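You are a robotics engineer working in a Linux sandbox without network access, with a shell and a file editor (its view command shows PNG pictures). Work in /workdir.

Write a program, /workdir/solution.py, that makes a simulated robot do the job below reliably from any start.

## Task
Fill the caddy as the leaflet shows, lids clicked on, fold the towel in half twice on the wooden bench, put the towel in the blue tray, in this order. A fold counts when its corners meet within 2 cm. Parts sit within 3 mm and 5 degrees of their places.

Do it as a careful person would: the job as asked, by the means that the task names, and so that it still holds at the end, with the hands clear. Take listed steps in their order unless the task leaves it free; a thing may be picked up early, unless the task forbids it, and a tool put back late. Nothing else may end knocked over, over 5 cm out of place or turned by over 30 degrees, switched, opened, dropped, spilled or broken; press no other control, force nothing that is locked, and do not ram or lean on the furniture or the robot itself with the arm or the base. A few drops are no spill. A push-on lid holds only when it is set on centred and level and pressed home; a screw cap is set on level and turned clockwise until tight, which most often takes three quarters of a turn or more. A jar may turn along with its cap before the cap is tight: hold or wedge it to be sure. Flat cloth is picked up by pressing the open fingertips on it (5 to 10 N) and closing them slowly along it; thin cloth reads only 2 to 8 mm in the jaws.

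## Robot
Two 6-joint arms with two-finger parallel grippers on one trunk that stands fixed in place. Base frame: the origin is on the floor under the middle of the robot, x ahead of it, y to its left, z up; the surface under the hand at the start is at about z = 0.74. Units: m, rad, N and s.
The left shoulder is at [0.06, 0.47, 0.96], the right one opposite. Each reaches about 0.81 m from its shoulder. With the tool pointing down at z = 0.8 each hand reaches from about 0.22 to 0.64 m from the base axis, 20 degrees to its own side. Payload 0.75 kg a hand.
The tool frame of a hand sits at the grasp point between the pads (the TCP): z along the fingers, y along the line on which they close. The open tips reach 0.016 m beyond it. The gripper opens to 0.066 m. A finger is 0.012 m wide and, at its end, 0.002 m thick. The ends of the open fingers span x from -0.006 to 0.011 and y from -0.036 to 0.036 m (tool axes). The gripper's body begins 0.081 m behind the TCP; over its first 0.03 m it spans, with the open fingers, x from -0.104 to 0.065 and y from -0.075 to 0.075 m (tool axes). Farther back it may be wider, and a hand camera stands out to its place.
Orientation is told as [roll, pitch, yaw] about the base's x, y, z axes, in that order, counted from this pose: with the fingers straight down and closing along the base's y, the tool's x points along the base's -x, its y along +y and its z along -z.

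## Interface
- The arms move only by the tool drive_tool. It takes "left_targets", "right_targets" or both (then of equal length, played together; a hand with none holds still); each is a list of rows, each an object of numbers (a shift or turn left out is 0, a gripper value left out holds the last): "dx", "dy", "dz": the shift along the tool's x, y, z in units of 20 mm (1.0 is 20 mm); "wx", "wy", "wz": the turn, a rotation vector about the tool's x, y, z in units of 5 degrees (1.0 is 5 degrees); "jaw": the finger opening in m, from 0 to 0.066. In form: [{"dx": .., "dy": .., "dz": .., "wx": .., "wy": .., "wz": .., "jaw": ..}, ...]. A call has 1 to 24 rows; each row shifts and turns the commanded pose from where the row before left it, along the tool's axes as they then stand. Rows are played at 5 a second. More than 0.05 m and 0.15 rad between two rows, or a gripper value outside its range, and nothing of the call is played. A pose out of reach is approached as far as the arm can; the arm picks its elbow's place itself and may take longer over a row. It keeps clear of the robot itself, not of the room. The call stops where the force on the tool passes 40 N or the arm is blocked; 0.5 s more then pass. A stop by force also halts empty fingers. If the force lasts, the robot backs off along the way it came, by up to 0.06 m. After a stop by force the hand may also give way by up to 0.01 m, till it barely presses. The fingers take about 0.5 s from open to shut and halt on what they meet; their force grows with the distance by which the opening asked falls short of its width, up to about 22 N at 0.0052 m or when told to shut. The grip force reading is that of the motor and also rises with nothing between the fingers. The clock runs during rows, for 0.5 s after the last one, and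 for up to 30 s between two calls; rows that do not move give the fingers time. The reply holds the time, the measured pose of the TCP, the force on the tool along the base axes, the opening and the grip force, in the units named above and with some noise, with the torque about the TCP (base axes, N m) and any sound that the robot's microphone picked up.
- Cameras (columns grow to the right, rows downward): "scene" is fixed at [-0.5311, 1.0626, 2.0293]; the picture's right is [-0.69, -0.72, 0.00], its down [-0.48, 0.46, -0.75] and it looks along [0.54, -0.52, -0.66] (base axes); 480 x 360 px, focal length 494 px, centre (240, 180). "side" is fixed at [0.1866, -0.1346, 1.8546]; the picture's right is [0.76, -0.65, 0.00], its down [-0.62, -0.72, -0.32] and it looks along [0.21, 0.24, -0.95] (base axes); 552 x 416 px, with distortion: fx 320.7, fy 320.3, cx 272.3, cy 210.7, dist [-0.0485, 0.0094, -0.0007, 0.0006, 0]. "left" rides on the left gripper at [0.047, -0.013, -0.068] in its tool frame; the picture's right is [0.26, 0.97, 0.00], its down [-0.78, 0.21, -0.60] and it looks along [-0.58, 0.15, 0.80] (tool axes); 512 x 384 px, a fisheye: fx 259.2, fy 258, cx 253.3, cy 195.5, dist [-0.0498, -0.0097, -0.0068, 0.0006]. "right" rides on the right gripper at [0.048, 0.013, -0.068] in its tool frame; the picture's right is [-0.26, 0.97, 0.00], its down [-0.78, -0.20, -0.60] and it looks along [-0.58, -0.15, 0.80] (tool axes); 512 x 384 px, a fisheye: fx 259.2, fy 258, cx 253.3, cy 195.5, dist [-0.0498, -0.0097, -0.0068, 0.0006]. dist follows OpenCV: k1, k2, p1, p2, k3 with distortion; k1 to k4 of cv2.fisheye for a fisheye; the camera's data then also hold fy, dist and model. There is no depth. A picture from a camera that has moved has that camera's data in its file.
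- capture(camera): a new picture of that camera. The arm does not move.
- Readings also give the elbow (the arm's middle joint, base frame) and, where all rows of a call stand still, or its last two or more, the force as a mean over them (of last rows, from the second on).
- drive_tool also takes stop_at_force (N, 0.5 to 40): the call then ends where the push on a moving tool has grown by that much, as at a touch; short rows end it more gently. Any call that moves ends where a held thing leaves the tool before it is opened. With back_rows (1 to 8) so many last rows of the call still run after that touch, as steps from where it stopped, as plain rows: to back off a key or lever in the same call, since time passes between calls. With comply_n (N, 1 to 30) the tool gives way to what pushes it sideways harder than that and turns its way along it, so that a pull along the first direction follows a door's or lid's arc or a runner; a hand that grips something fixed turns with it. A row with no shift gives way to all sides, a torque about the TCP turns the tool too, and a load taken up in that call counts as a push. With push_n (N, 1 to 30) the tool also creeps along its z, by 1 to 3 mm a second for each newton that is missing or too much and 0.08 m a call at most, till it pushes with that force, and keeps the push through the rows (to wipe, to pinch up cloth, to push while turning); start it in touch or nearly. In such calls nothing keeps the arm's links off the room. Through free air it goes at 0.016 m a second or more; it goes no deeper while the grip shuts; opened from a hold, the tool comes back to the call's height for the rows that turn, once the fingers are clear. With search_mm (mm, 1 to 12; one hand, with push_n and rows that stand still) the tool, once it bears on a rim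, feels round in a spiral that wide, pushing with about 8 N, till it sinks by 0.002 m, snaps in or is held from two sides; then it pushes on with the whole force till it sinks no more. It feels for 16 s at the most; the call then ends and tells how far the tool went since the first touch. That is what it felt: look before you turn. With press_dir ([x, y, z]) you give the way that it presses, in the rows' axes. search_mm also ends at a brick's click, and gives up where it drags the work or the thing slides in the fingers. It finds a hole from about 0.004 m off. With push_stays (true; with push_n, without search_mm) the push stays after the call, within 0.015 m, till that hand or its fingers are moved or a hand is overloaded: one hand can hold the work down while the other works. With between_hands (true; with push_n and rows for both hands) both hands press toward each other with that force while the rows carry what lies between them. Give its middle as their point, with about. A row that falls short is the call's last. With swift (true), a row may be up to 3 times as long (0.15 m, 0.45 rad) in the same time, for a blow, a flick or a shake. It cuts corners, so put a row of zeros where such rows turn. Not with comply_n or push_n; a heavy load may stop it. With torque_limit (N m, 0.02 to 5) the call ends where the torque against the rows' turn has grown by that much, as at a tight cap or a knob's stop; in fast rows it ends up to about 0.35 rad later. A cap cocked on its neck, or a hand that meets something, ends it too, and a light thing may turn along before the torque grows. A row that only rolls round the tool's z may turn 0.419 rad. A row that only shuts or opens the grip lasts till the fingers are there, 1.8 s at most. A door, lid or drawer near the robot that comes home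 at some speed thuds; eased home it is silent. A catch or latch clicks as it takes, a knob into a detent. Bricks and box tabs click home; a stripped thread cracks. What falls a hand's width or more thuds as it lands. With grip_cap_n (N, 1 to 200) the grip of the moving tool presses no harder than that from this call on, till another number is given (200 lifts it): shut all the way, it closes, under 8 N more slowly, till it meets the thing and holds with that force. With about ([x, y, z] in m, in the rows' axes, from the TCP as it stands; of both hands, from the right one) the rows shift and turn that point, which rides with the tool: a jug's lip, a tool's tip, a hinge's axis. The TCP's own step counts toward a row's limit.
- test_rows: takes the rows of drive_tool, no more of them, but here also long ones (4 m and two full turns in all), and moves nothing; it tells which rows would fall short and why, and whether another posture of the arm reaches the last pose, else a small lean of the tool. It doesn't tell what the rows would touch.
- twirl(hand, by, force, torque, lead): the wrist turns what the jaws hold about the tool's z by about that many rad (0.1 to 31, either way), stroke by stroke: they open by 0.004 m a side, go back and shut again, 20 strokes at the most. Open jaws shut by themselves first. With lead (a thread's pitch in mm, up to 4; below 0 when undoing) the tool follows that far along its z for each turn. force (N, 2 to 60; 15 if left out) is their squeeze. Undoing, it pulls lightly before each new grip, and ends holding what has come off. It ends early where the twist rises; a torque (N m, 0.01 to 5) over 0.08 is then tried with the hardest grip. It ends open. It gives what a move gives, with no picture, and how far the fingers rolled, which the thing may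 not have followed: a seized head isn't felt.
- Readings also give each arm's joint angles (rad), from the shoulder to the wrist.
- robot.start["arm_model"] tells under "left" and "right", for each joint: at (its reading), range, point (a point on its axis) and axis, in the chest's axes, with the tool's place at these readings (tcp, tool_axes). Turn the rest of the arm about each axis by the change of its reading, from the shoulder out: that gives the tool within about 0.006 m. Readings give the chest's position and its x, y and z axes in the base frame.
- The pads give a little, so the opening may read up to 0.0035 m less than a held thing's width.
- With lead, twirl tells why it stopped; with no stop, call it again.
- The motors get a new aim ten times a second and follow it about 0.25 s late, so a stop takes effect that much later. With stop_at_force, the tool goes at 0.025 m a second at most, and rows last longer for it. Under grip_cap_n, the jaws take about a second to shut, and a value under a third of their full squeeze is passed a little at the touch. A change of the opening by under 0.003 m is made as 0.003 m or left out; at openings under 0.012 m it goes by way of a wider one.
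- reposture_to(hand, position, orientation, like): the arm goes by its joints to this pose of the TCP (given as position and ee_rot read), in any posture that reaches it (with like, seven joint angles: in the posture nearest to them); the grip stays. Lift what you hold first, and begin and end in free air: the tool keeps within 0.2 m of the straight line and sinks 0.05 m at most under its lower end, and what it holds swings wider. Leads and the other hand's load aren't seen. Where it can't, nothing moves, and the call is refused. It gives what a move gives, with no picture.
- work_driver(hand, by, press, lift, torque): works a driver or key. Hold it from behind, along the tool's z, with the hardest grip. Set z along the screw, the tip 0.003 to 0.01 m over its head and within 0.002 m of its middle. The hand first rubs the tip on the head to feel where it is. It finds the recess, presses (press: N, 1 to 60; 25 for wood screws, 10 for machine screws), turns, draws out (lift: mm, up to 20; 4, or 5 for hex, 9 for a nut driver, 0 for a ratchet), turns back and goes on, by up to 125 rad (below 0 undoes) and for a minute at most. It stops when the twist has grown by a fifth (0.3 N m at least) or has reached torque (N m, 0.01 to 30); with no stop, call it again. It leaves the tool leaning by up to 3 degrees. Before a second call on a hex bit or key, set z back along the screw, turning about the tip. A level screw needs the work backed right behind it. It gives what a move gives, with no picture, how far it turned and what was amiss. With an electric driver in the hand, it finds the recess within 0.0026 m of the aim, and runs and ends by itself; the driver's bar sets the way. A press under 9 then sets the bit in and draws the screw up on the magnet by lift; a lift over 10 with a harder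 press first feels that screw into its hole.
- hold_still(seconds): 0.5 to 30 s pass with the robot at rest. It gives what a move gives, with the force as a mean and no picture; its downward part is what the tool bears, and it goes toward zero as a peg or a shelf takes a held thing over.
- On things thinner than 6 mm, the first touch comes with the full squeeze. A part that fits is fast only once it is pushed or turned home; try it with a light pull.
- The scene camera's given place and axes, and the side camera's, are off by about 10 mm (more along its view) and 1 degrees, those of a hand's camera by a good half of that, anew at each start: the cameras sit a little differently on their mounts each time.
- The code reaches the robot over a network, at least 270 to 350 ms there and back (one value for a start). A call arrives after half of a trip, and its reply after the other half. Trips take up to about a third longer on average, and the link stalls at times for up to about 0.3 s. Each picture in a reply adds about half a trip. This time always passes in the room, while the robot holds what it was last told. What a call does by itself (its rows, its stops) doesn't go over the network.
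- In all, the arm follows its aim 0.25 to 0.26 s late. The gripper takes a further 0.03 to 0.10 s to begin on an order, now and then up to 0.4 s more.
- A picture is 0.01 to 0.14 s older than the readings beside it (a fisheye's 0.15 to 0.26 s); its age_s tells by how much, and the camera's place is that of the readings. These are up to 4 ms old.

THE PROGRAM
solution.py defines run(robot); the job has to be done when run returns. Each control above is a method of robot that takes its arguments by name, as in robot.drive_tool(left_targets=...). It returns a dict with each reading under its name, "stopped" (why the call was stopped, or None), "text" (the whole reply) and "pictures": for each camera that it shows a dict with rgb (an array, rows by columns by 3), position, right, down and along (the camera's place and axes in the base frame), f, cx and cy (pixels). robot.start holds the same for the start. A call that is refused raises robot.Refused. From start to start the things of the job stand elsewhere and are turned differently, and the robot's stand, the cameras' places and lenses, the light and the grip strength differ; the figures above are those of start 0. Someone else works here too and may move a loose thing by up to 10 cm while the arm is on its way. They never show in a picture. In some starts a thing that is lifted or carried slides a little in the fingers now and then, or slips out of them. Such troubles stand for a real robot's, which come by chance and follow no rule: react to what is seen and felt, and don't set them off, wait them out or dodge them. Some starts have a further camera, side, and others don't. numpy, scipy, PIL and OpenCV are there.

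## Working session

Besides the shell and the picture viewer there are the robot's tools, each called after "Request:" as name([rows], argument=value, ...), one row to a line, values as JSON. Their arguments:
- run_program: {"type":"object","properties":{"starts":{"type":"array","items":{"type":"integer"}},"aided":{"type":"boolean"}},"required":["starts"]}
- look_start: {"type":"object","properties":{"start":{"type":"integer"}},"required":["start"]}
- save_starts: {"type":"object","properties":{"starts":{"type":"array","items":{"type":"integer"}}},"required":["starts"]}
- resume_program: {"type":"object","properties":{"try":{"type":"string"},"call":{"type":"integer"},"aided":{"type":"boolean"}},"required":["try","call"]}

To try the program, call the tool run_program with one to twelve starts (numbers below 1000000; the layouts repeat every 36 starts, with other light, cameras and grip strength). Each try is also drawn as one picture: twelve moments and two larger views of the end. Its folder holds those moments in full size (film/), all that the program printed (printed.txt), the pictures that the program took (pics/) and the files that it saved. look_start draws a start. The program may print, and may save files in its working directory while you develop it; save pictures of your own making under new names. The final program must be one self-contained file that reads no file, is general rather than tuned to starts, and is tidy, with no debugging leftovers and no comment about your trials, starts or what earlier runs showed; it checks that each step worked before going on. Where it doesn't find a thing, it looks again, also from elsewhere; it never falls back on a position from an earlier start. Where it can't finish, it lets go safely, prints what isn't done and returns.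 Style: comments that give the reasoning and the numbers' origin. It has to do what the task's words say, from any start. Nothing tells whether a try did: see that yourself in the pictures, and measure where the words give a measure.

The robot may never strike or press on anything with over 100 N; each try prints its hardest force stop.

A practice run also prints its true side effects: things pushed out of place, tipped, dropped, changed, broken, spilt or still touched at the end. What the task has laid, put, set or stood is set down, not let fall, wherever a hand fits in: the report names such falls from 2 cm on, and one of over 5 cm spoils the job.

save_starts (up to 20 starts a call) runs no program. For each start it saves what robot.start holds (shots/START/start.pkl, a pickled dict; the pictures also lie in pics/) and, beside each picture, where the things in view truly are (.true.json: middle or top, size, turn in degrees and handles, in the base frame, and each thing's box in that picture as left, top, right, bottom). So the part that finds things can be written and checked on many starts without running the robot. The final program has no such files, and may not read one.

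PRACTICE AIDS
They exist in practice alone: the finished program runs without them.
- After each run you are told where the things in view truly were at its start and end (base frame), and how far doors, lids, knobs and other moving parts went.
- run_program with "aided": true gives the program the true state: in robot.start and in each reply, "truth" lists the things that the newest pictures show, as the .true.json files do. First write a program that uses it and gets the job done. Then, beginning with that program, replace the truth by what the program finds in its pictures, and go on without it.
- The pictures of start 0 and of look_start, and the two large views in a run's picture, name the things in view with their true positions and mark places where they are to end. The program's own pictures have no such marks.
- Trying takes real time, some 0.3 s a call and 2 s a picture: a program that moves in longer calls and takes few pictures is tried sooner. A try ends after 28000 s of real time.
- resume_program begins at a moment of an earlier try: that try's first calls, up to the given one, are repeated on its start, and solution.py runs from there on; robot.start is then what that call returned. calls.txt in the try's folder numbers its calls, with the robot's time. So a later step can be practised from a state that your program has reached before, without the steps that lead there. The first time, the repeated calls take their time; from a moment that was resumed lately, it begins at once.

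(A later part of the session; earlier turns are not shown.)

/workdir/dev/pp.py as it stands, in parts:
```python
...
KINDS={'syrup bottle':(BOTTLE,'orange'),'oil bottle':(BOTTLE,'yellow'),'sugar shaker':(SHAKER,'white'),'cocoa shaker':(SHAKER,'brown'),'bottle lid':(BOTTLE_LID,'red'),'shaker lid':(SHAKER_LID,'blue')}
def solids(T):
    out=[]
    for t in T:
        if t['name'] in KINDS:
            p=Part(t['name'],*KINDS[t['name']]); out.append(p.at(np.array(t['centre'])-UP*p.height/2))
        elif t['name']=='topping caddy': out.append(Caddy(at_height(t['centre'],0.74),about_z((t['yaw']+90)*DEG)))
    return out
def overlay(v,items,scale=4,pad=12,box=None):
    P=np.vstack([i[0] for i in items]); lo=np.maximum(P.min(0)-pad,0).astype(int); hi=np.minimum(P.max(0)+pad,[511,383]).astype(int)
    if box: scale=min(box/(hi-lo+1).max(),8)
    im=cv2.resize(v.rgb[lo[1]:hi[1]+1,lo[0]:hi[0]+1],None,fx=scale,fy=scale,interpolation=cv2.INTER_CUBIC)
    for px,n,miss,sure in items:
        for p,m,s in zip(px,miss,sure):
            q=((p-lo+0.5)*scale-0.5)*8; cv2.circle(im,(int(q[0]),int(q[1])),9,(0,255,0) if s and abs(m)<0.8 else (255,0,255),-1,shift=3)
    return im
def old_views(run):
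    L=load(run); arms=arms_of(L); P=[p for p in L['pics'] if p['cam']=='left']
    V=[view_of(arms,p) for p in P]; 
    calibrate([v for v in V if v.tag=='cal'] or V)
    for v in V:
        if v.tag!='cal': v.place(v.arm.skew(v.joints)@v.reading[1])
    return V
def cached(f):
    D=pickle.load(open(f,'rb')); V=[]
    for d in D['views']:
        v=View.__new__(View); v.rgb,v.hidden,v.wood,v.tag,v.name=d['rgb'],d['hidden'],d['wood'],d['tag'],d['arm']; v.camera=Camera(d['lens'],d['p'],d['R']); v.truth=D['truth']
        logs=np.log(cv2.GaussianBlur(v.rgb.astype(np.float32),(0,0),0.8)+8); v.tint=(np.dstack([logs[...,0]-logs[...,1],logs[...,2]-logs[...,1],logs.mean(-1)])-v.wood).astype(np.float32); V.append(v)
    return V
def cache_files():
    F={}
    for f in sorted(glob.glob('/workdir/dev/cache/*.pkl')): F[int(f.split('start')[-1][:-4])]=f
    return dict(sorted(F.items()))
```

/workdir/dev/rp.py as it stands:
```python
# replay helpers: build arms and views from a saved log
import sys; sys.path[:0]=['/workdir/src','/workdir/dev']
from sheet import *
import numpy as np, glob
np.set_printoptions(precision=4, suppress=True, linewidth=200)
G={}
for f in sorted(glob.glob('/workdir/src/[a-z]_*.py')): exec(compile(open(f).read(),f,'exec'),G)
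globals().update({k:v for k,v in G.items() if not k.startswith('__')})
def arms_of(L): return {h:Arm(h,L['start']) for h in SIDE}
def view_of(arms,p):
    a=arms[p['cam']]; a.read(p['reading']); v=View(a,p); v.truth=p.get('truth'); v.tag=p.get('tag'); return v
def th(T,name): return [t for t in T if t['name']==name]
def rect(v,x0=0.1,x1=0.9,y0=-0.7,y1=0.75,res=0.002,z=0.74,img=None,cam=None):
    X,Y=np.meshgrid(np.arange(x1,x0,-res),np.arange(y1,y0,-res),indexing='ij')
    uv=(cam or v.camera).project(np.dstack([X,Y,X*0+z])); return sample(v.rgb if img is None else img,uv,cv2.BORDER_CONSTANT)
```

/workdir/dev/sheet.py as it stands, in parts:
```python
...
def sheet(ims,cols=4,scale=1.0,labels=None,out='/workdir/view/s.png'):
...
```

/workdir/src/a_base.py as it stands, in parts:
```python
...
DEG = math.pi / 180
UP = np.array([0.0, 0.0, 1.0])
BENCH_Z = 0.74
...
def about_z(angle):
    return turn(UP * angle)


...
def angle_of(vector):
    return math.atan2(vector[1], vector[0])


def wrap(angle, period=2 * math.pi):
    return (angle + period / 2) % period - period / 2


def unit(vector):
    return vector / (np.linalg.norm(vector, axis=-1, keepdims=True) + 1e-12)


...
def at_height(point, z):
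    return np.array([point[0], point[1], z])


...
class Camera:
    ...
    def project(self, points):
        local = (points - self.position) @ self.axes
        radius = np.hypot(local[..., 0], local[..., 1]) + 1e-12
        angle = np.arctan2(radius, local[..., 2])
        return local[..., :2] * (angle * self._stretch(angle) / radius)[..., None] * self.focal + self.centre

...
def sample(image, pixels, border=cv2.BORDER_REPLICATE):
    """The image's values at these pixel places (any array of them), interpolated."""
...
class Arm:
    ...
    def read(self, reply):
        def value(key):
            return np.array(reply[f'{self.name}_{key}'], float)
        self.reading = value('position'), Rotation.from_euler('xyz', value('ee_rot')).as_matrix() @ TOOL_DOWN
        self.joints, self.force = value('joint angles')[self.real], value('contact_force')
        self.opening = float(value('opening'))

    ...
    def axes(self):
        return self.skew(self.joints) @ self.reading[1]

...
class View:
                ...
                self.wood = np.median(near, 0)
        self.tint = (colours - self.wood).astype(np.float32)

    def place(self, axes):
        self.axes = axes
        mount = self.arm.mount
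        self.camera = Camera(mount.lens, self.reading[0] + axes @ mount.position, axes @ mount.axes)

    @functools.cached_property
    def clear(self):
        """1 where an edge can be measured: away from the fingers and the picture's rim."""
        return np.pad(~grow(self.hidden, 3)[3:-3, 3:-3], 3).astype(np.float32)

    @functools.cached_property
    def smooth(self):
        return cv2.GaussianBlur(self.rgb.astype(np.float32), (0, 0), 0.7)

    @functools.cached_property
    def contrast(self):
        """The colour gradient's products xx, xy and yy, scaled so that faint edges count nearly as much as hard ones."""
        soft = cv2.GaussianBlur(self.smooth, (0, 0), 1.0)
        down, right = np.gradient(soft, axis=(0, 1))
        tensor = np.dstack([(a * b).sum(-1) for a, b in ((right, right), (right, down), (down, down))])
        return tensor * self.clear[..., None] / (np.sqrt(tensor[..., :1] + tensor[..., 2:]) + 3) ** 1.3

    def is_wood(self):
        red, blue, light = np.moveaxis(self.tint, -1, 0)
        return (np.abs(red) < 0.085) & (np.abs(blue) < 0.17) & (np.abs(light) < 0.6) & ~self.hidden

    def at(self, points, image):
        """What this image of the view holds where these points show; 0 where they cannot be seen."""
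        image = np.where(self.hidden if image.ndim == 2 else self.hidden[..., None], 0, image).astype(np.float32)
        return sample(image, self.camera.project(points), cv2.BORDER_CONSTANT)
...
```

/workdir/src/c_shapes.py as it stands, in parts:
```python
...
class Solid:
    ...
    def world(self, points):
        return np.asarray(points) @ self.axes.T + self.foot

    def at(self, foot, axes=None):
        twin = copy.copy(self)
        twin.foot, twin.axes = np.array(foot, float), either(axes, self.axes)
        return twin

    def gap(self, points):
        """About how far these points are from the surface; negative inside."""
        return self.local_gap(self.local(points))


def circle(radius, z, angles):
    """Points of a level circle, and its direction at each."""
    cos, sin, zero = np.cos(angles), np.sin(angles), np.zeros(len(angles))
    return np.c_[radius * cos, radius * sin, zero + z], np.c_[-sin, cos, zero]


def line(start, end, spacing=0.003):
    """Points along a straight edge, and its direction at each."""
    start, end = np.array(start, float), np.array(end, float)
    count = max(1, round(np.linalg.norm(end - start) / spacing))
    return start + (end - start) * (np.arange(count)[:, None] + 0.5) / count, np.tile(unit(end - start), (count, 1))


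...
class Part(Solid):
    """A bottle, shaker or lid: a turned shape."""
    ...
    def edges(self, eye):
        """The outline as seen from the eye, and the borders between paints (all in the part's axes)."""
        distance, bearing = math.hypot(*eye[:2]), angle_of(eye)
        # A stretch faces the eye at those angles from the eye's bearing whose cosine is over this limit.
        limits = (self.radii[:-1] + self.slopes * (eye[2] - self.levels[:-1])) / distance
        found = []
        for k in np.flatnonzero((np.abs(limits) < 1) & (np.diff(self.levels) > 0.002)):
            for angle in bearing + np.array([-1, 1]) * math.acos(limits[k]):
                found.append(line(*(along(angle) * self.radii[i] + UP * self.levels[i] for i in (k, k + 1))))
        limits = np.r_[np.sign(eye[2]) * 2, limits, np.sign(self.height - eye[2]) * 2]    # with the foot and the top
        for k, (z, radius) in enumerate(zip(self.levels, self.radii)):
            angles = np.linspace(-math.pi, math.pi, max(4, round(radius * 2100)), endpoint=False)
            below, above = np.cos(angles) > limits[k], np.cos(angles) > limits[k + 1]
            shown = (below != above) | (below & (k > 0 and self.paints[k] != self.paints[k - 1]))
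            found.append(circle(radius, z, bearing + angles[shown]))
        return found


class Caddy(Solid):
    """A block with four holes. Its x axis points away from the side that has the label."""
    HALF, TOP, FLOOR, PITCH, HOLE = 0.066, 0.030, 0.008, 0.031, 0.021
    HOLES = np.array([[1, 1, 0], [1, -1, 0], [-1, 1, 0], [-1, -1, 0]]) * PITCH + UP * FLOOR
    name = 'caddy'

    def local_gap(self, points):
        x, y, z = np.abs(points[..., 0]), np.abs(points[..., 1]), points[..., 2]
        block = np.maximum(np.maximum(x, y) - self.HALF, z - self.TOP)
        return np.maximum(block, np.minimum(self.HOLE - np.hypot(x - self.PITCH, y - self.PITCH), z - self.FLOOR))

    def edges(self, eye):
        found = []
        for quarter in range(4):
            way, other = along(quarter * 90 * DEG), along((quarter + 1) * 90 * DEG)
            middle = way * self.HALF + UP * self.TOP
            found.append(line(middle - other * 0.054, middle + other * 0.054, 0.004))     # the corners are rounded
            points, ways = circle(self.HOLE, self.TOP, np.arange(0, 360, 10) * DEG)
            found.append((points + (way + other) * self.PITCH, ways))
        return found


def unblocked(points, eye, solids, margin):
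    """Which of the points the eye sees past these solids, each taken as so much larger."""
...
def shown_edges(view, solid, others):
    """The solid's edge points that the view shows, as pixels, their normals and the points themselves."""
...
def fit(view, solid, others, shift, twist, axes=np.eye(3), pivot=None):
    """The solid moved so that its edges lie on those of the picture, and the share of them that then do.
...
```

View /workdir/view/s.png

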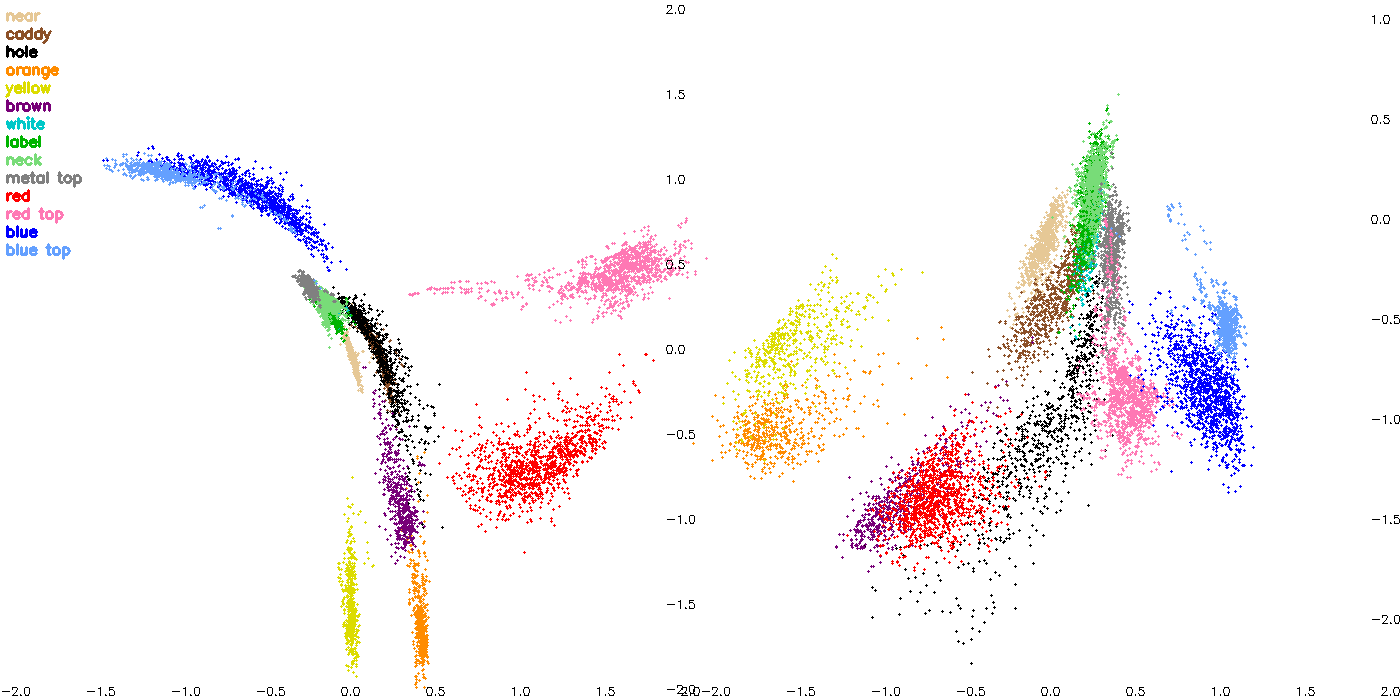

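```bash
cd /workdir/dev; cat > q8.py <<'E'
from pp import *
V=old_views('006_start0'); ims=[]
for v in V[7:9]:
    S=solids(v.truth); c=[s for s in S if s.name=='caddy'][0]
    for k in range(2): c,q=fit(v,c,[],[0.006]*3,[0.03]*3)
    print(q,c.foot); px,n,m,s,x=fit.debug
    P=shown_edges(v,c,[])[2]
    ims.append(overlay(v,[fit.debug[:4]],box=700))
Y,Z=np.meshgrid(np.arange(.07,-.07,-.0002),np.arange(.04,-.01,-.0002))
im=sample(v.rgb,v.camera.project(c.world(np.dstack([Y*0-.066,Y,Z])))).copy()
for z in range(0,31,5): cv2.line(im,(0,200-z*5),(20,200-z*5),(0,255,0)); cv2.line(im,(340,200-z*5),(360,200-z*5),(0,255,0))
for y in range(-60,61,10): cv2.line(im,(350-y*5,230),(350-y*5,250),(0,255,0))
ims.append(im)
v=cached(cache_files()[26])[4]; t=[t for t in v.truth if 'leaflet' in t['name']][0]; print(t)
c=at_height(t['centre'],.74); R=about_z((t['yaw']+90)*DEG)
for v in cached(cache_files()[26])[0:3:2]:
    im=v.rgb.copy()
    for sy in(-1,1):
        for sx in(-1,1):
            for p in v.camera.project(line([sx*.0965,sy*.21,0],[0,sy*.21,.265],.01)[0]@R.T+c): cv2.circle(im,tuple(p.round().astype(int)),1,(255,0,255),-1)
    for p in v.camera.project(line([-.0965,-.21,0],[-.0965,.21,0],.01)[0]@R.T+c): cv2.circle(im,tuple(p.round().astype(int)),1,(255,0,255),-1)
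    ims.append(cv2.resize(im,None,fx=1.36,fy=1.36))
sheet([ims[i] for i in (0,2,3,4)],2)
E
python q8.py
```

```text
0.9409090909090909 [0.3797 0.3699 0.7402]
1.0 [0.3788 0.3663 0.7409]
{'name': 'topping set leaflet', 'centre': [0.766, 0.013, 0.873], 'size': [0.42, 0.193, 0.265], 'yaw': -84.0, 'tilt': 0, 'foot_top_z': [0.74, 1.005]}
```

View /workdir/view/s.png

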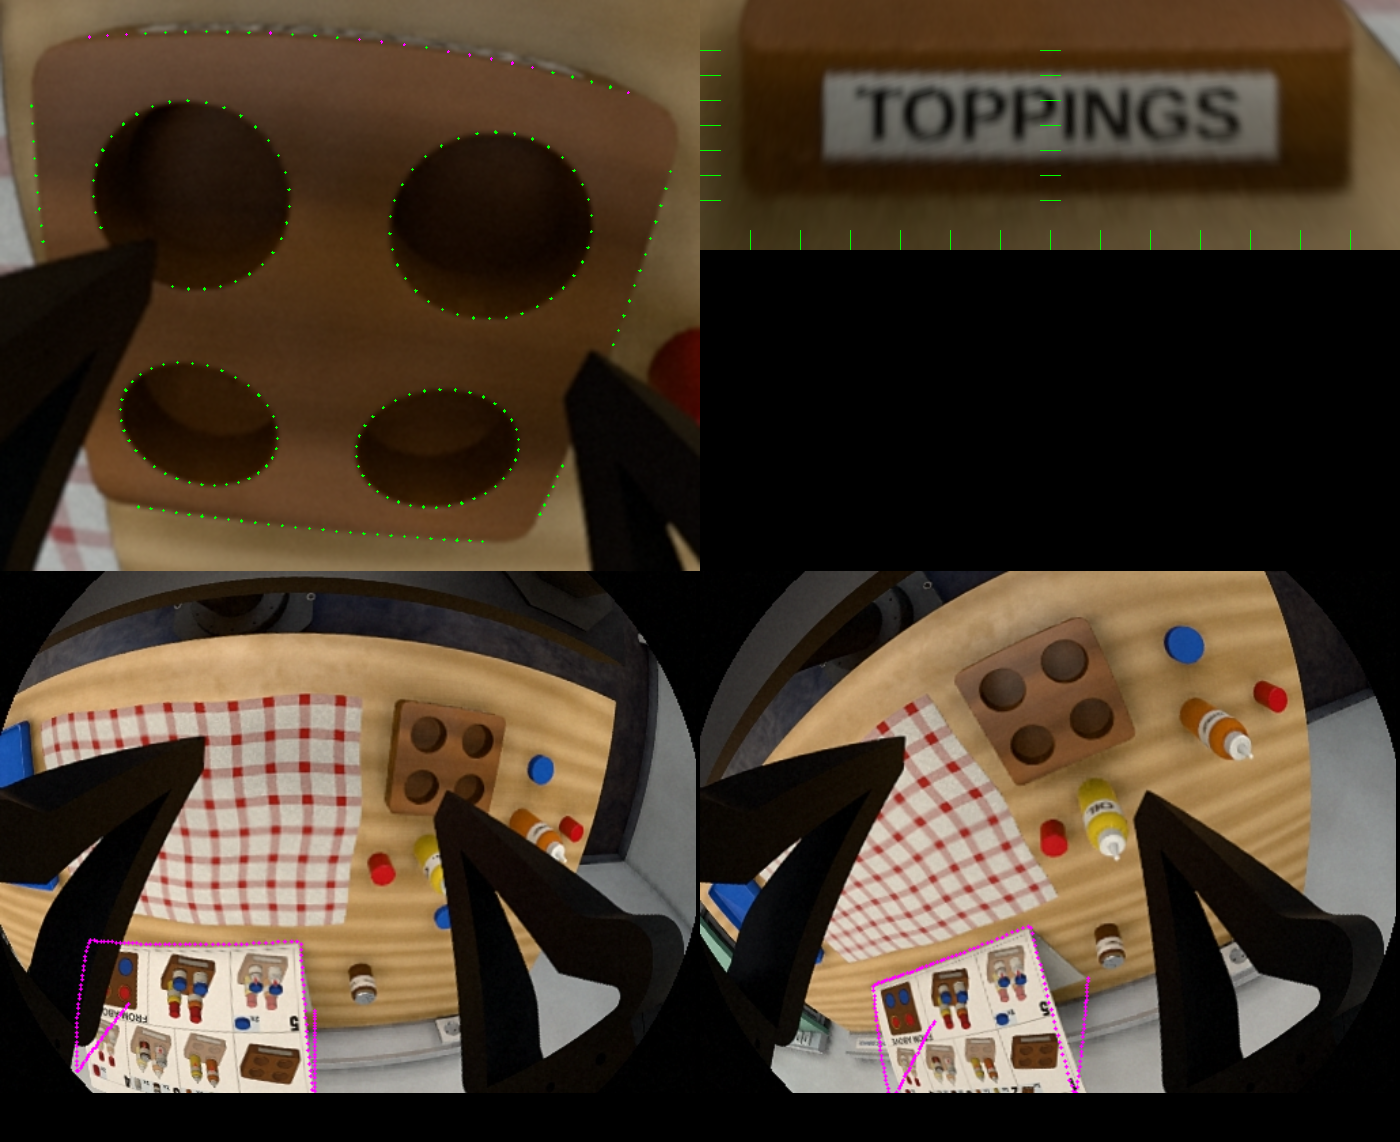

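```bash
cd /workdir; python - <<'E'
s=open('src/c_shapes.py').read()
s=s.replace('''            found.append(circle(radius, z, bearing + angles[shown]))
        return found
''','''            found.append(circle(radius, z, bearing + angles[shown]))
        return found

    def marks(self):
        """Points that show a paint (weight above 0) or must not, with the x axis towards the eye."""
        near, sides = np.array([-50, 0, 50]) * DEG, np.array([-90, 90]) * DEG
        inside, outside = [], [(circle(self.radius + 0.006, 0, np.zeros(1))[0], self.colour)]
        for k in np.flatnonzero((np.diff(self.levels) > 0.009) & (self.radii[1:] > 0.01)):
            for z in np.linspace(self.levels[k], self.levels[k + 1], 5)[[1, 3]]:
                inside.append((circle(self.radii[k], z, near)[0], self.paints[k]))
                outside.append((circle(self.radii[k] + 0.006, z, sides)[0], self.paints[k]))
        if self.radii[-1] > 0.01:
            inside.append((circle(self.radii[-1] * 0.7, self.height, np.arange(6) * 60 * DEG)[0], self.paints[-1]))
            outside.append((circle(self.radius + 0.006, self.height, np.array([130, 180, 230]) * DEG)[0], self.paints[-1]))
        return [(points, paint, weight * len(points) / sum(len(mark[0]) for mark in marks))
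                for marks, weight in ((inside, 1.0), (outside, -0.5)) for points, paint in marks]
''')
s=s.replace('''            found.append(line(middle - other * 0.054, middle + other * 0.054, 0.004))     # the corners are rounded
            points, ways = circle(self.HOLE, self.TOP, np.arange(0, 360, 10) * DEG)
            found.append((points + (way + other) * self.PITCH, ways))
        return found
''','''            facing = unit(eye - middle) @ way
            if facing < 0 or quarter != 2:
                found.append(line(middle - other * 0.054, middle + other * 0.054, 0.004))     # the corners are rounded
            elif facing > 0.2:      # the label's upper border outshines the edge above it
                found.append(line(self.LABEL, self.LABEL * [1, -1, 1], 0.004))
            points, ways = circle(self.HOLE, self.TOP, np.arange(0, 360, 10) * DEG)
            found.append((points + (way + other) * self.PITCH, ways))
        return found

    def marks(self):
        def square(half, z):
            return np.array([about_z(quarter * 90 * DEG) @ [half, y, z] for quarter in range(4) for y in (-0.04, 0, 0.04)])
        holes = np.vstack([circle(0.015, self.TOP - self.FLOOR, np.arange(5) * 72 * DEG)[0] + hole for hole in self.HOLES])
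        top = np.vstack([square(0.059, self.TOP), square(0.0, self.TOP)])
        return [(top, 'caddy', 0.7), (top, 'hollow', -0.25), (holes, 'hollow', 0.3), (square(0.075, self.TOP), 'caddy', -0.25)]


class Leaflet(Solid):
    """A sheet that stands like a tent, its ridge along y."""
    DEPTH, HALF, HEIGHT = 0.0965, 0.21, 0.265
    name = 'leaflet'

    def local_gap(self, points):
        slope = unit(np.array([self.HEIGHT, self.DEPTH]))
        roof = (np.abs(points[..., 0]) - self.DEPTH) * slope[0] + points[..., 2] * slope[1]
        return np.maximum(np.maximum(roof, points[..., 2] - self.HEIGHT), np.abs(points[..., 1]) - self.HALF)

    def front(self, y, share):
        return [self.DEPTH * (share - 1), y, self.HEIGHT * share]

    def edges(self, eye):
        corners = [self.front(side * self.HALF, share) for side, share in ((1, 1), (1, 0), (-1, 0), (-1, 1))]
        return [line(a, b, 0.01) for a, b in zip(corners, corners[1:])]

    def marks(self):
        ends, across = (-self.HALF, self.HALF), np.linspace(-0.19, 0.19, 9)
        paper = ([self.front(y * 0.96, share) for y in ends for share in (0.05, 0.15, 0.3, 0.5, 0.7, 0.9)]
                 + [self.front(y, share) for y in across for share in (0.04, 0.5)])
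        bench = [[x, y * 1.07, 0] for y in ends for x in np.linspace(-0.1, 0, 5)] + [[-0.108, y, 0] for y in across]
        return [(np.array(paper), 'white', 0.5), (np.array(paper), 'wood', -0.5), (np.array(bench), 'wood', 0.5)]
''')
s=s.replace("    name = 'caddy'\n","    LABEL = np.array([-HALF, 0.043, 0.0255])    # its upper left corner; it is 17 mm high\n    name = 'caddy'\n")
s=s.replace("'metal'","'white'")
open('src/c_shapes.py','w').write(s)
s=open('src/a_base.py').read()
s=s.replace('''    def is_wood(self):''','''    @functools.cached_property
    def paints(self):
        """For each paint, 1 where it shows and -1 where it doesn't. The limits hold 98 in 100 of its pixels."""
        red, blue, light = np.moveaxis(self.tint, -1, 0)
        warm = (red > 0.14) & (red < 0.55)
        rules = {'red': red > 0.55,
                 'blue': (red < -0.12) & (blue > 0.58),
                 'yellow': (np.abs(red) < 0.14) & (blue < -0.65) & (light > -1.2),
                 'orange': warm & (blue < -0.8) & (light > blue - 0.05),
                 'brown': warm & (blue < -0.25) & (light < np.minimum(blue - 0.05, -0.8)),
                 'white': (red > -0.36) & (red < -0.03) & (blue > 0.12) & (blue < 0.55) & (light > -0.9),
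                 'caddy': (red + 0.27 * blue > 0.07) & (red < 0.4) & (np.abs(blue) < 0.5) & (light < 0.05),
                 'hollow': light < cv2.GaussianBlur(light, (0, 0), 14) - 0.1,
                 'wood': self.is_wood()}
        return {paint: np.where(rule, 1.0, -1.0) for paint, rule in rules.items()}

    def is_wood(self):''')
open('src/a_base.py','w').write(s)
E
cat > src/d_find.py <<'E'


# ---------------------------------------------------------------- finding the rigid things

def likeness(view, solid, feet, bearings):
    """How well the view's paints match the solid, standing at each of these places: 1.5 at best, 0 if unseen."""
    cos, sin = np.cos(bearings)[:, None], np.sin(bearings)[:, None]
    total = 0.0
    for points, paint, weight in solid.marks():
        x, y, z = points.T
        places = feet[:, None] + np.dstack([x * cos - y * sin, x * sin + y * cos, z + 0 * cos])
        total = total + weight * view.at(places, view.paints[paint]).mean(1)
    return total


def places_round(middle, slack, step):
    xs, ys = (np.arange(-round(side / step), round(side / step) + 1) * step for side in np.broadcast_to(slack, 2))
    return np.array([[x, y, 0] for x in xs for y in ys]) + middle


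def settle_on_edges(views, scores, solid, others, slack, swing=0.0):
    """Fits the solid in the two views that match it best. Returns it upright on the bench, or None."""
    fits = [fit(views[i], solid, others, (slack, slack, 0.002), (0.01, 0.01, swing + 1e-4))
            for i in np.argsort(scores)[::-1][:2] if scores[i] > 0.45]
    fits = [found for found, share in fits if share > 0.55]
    settle_on_edges.debug = np.round(scores, 1), len(fits)  #D
    if not fits:
        return None
    return solid.at(at_height(np.mean([found.foot for found in fits], 0), BENCH_Z), about_z(angle_of(fits[0].axes[:, 0])))


def find_block(views, guess, others, slack, swing):
    """The caddy or the leaflet, up to so far from the guess and turned by up to so much; or None."""
    for step, twist in ((0.012, 7 * DEG), (0.003, 2 * DEG)):
        feet = places_round(guess.foot, slack, step)
        bearings = angle_of(guess.axes[:, 0]) + np.arange(-round(swing / twist), round(swing / twist) + 1) * twist
        feet, bearings = np.repeat(feet, len(bearings), 0), np.tile(bearings, len(feet))
        scores = np.array([likeness(view, guess, feet, bearings) for view in views])
        best = np.argmax(np.maximum(scores, -0.2).sum(0))
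        guess, slack, swing = guess.at(feet[best], about_z(bearings[best])), step, twist
    return settle_on_edges(views, scores[:, best], guess, others, 0.004, 2 * DEG)


def find_part(views, part, others, middle, slack):
    """The part, standing on the bench up to so far from the middle and clear of the other things; or None."""
    feet = places_round(at_height(middle, BENCH_Z), slack, 0.004)
    for other in others:
        feet = feet[other.gap(feet + UP * 0.004) > part.radius - 0.008]
    # Only places where some view shows the body's paint are worth the full test.
    low = feet + UP * min(part.height / 2, 0.015)
    feet = feet[np.any([view.at(low, view.paints[part.colour]) > 0 for view in views], 0)]
    if not len(feet):
        return None
    scores = []
    for view in views:
        eye = view.camera.position
        score = likeness(view, part, feet, np.arctan2(eye[1] - feet[:, 1], eye[0] - feet[:, 0]))
        scores.append(score * unblocked(feet + UP * part.height / 2, eye, others, 0.0))
    scores = np.array(scores)
    # A view from afar is blurred and its aim less sure, so it counts less.
    nearness = np.array([np.minimum(1, 0.35 / np.linalg.norm(feet - view.camera.position, axis=1)) ** 2 for view in views])
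    total = (np.where(scores > 0, scores ** 2, scores) * nearness).sum(0)
    for _ in range(3):
        best = np.argmax(total)
        found = settle_on_edges(views, scores[:, best], part.at(feet[best]), others, 0.003)
        if found and scores[:, best].max() > 0.7:
            return found
        total[np.linalg.norm(feet - feet[best], axis=1) < 0.025] = -np.inf
    return None
E
cat > dev/q9.py <<'E'
from pp import *
import time
k=int(sys.argv[1]); F=cache_files(); sel=eval(sys.argv[2]) if len(sys.argv)>2 else list(F)[k::2]
for n in sel:
    V=cached(F[n]); VL=[v for v in V if v.name=='left']; S=solids(V[0].truth); t0=time.time(); out=[]
    lf=find_block(V,Leaflet([0.76,0.05,.74]),[],(0.15,0.2),21*DEG); t=th(V[0].truth,'topping set leaflet')
    if t: out.append('leaf '+('NONE'+str(settle_on_edges.debug) if lf is None else f"{np.linalg.norm((lf.foot-t[0]['centre'])[:2])*1000:.0f}/{wrap(angle_of(lf.axes[:,0])-(t[0]['yaw']+90)*DEG,np.pi)/DEG:.0f}"))
    known=[lf] if lf else []
    c=find_block(VL,Caddy([0.42,0.42,.74]),known,(0.24,0.22),45*DEG); t=[s for s in S if s.name=='caddy'][0]
    out.append('caddy '+('NONE' if c is None else f"{np.linalg.norm((c.foot-t.foot)[:2])*1000:.0f}/{wrap(angle_of(c.axes[:,0])-angle_of(t.axes[:,0]),np.pi/2)/DEG:.0f}")); known+=[c] if c else []
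    for name in ['syrup bottle','oil bottle','cocoa shaker','sugar shaker','bottle lid','bottle lid','shaker lid','shaker lid']:
        p=find_part(VL,Part(name,*KINDS[name]),known,np.array([.54,.42,0]),(0.34,0.28))
        if p is None: out.append(name[:5]+' NONE')
        else:
            e=min([np.linalg.norm((p.foot-s.foot)[:2])*1000 for s in S if s.name==name] or [999]); known.append(p); out.append(f'{e:.0f}' if e<12 else f'{name} BAD {e:.0f} {p.foot[:2]} {settle_on_edges.debug}')
    print(n,*out,f't={time.time()-t0:.0f}',flush=True)
E
cd dev; time (OMP_NUM_THREADS=1 python q9.py 0 > o0 & OMP_NUM_THREADS=1 python q9.py 1 >o1; wait); sort -n o0 o1
```

```text
0 caddy 2/-0 4 2 1 1 3 4 5 3 t=9
3 leaf 8/-1 caddy 3/-0 1 2 0 1 0 1 2 3 t=9
4 caddy 2/-0 syrup NONE 1 2 1 1 3 2 2 t=7
5 caddy 1/0 1 1 1 1 2 2 1 3 t=8
6 caddy 1/0 1 2 cocoa NONE 3 2 1 2 2 t=7
8 caddy 1/-0 1 1 3 1 2 2 1 1 t=8
9 leaf 4/-0 caddy 4/-1 6 6 6 6 4 5 5 6 t=8
10 caddy 1/0 1 1 cocoa NONE 1 1 1 2 2 t=7
11 caddy 5/0 6 6 3 sugar shaker BAD 12 [0.7408 0.3849] (array([1. , 1.4, 0.4, 1.4], dtype=float32), 2) 6 4 3 5 t=7
12 leaf 6/-0 caddy 3/-0 2 2 cocoa NONE 2 1 2 1 2 t=5
13 leaf 4/0 caddy 3/0 2 2 2 2 2 1 1 1 t=7
14 caddy 1/0 1 0 2 1 1 2 1 0 t=7
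17 caddy 2/0 1 1 cocoa NONE 1 4 3 4 3 t=6
18 caddy 1/-0 2 1 cocoa NONE sugar NONE 1 0 1 1 t=6
20 caddy 2/-0 1 1 cocoa NONE 2 0 2 4 4 t=5
21 caddy 1/-0 2 3 2 3 2 3 1 1 t=6
23 caddy 2/0 syrup NONE 1 cocoa NONE 2 2 bottl NONE 4 1 t=5
26 leaf 2/1 caddy 3/0 3 3 3 sugar NONE 1 3 3 2 t=7
27 leaf 18/-1 caddy 2/0 2 oil b NONE 3 2 2 2 2 1 t=6
30 caddy 1/-0 1 0 1 1 1 0 3 0 t=7
36 caddy 2/-0 3 3 3 1 2 2 2 1 t=6
41 caddy 1/0 2 1 2 1 2 1 3 3 t=7
43 caddy 2/-0 3 oil b NONE cocoa NONE sugar NONE 4 4 4 3 t=6
46 leaf 5/-1 caddy 0/0 1 2 cocoa NONE 2 3 2 1 3 t=6
47 caddy 3/0 3 2 3 6 2 3 3 3 t=7
48 leaf 6/-1 caddy 1/-0 1 1 cocoa NONE 1 1 1 1 1 t=6
49 leaf 5/1 caddy 3/0 2 3 3 3 3 1 2 2 t=7
51 caddy 4/0 2 3 cocoa NONE 3 4 4 5 8 t=5
52 caddy 3/-0 4 4 cocoa NONE sugar NONE 4 3 5 3 t=7
54 caddy 1/-1 1 1 1 2 1 1 1 3 t=7
57 caddy 1/-0 1 3 cocoa NONE sugar NONE 1 2 0 2 t=6
59 leaf 10/-1 caddy 2/0 1 1 4 1 1 2 4 2 t=6
60 caddy 1/-0 1 1 cocoa NONE sugar NONE 2 11 1 1 t=6
61 caddy 3/0 3 2 2 5 3 3 2 2 t=6
64 caddy 2/0 1 3 2 4 3 2 5 4 t=7
67 leaf 8/-0 caddy 2/-0 4 oil b NONE cocoa NONE 1 1 1 2 2 t=5
68 caddy 2/1 1 4 5 1 3 2 2 3 t=6
69 caddy 4/-0 5 oil b NONE 2 3 3 2 3 4 t=5
72 caddy 2/-0 2 2 4 2 2 2 2 2 t=6
80 caddy 2/-0 2 1 1 1 2 2 2 3 t=7
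86 caddy 0/0 1 1 1 1 2 1 2 1 t=7
87 caddy 2/0 2 2 cocoa NONE 2 2 4 3 7 t=6
88 caddy 1/-0 2 2 cocoa NONE sugar shaker BAD 229 [0.546  0.3507] (array([0.6, 0.8, 0.4, 0.7], dtype=float32), 2) 1 1 2 2 t=7
89 caddy 1/0 3 1 cocoa NONE 1 2 2 4 3 t=7
91 leaf 4/-0 caddy 3/0 2 3 3 2 2 1 1 2 t=8
93 caddy 2/-0 1 2 1 3 2 1 2 1 t=7
96 leaf 5/0 caddy 1/-0 1 1 cocoa NONE 4 2 1 2 3 t=7
97 leaf 4/-2 caddy 2/0 4 1 2 sugar NONE 0 2 2 3 t=8
98 leaf 2/-0 caddy 3/0 2 3 3 sugar NONE 1 1 2 3 t=7
100 caddy 1/0 0 1 2 1 1 2 2 4 t=9
101 caddy 2/1 1 0 cocoa NONE 2 2 1 2 3 t=10
106 caddy 1/0 2 2 2 2 0 1 3 2 t=8
108 leaf 6/-0 caddy 2/-0 3 3 3 3 2 3 3 2 t=7
130 caddy 4/-0 3 4 cocoa NONE 3 3 3 4 4 t=8
135 leaf NONE(array([0.3, 0.6, 0.6, 0.8, 0.4, 0.6, 0. ], dtype=float32), 0) caddy 1/0 5 1 cocoa NONE 3 3 2 2 2 t=7
136 caddy 1/0 2 1 1 sugar NONE 2 2 4 3 t=7
137 caddy 1/0 3 1 2 1 3 1 2 2 t=8
144 caddy 2/-0 2 2 4 2 2 2 1 2 t=7
147 leaf 8/-1 caddy 3/-0 syrup NONE 1 cocoa NONE 2 2 3 3 4 t=5
152 leaf 8/-1 caddy 1/-0 1 1 1 1 1 0 1 2 t=7
180 caddy 2/-0 3 2 3 2 2 2 2 1 t=7
183 caddy 2/-0 1 1 cocoa NONE 0 1 1 2 3 t=6
184 caddy 2/-0 syrup NONE 1 cocoa NONE 2 2 5 2 3 t=5
235 caddy 4/0 2 7 cocoa NONE 3 2 4 4 1 t=6
268 caddy 3/-0 2 2 cocoa NONE sugar NONE 3 1 3 3 t=6
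real	3m43.535s
user	6m50.516s
sys	0m22.675s
```

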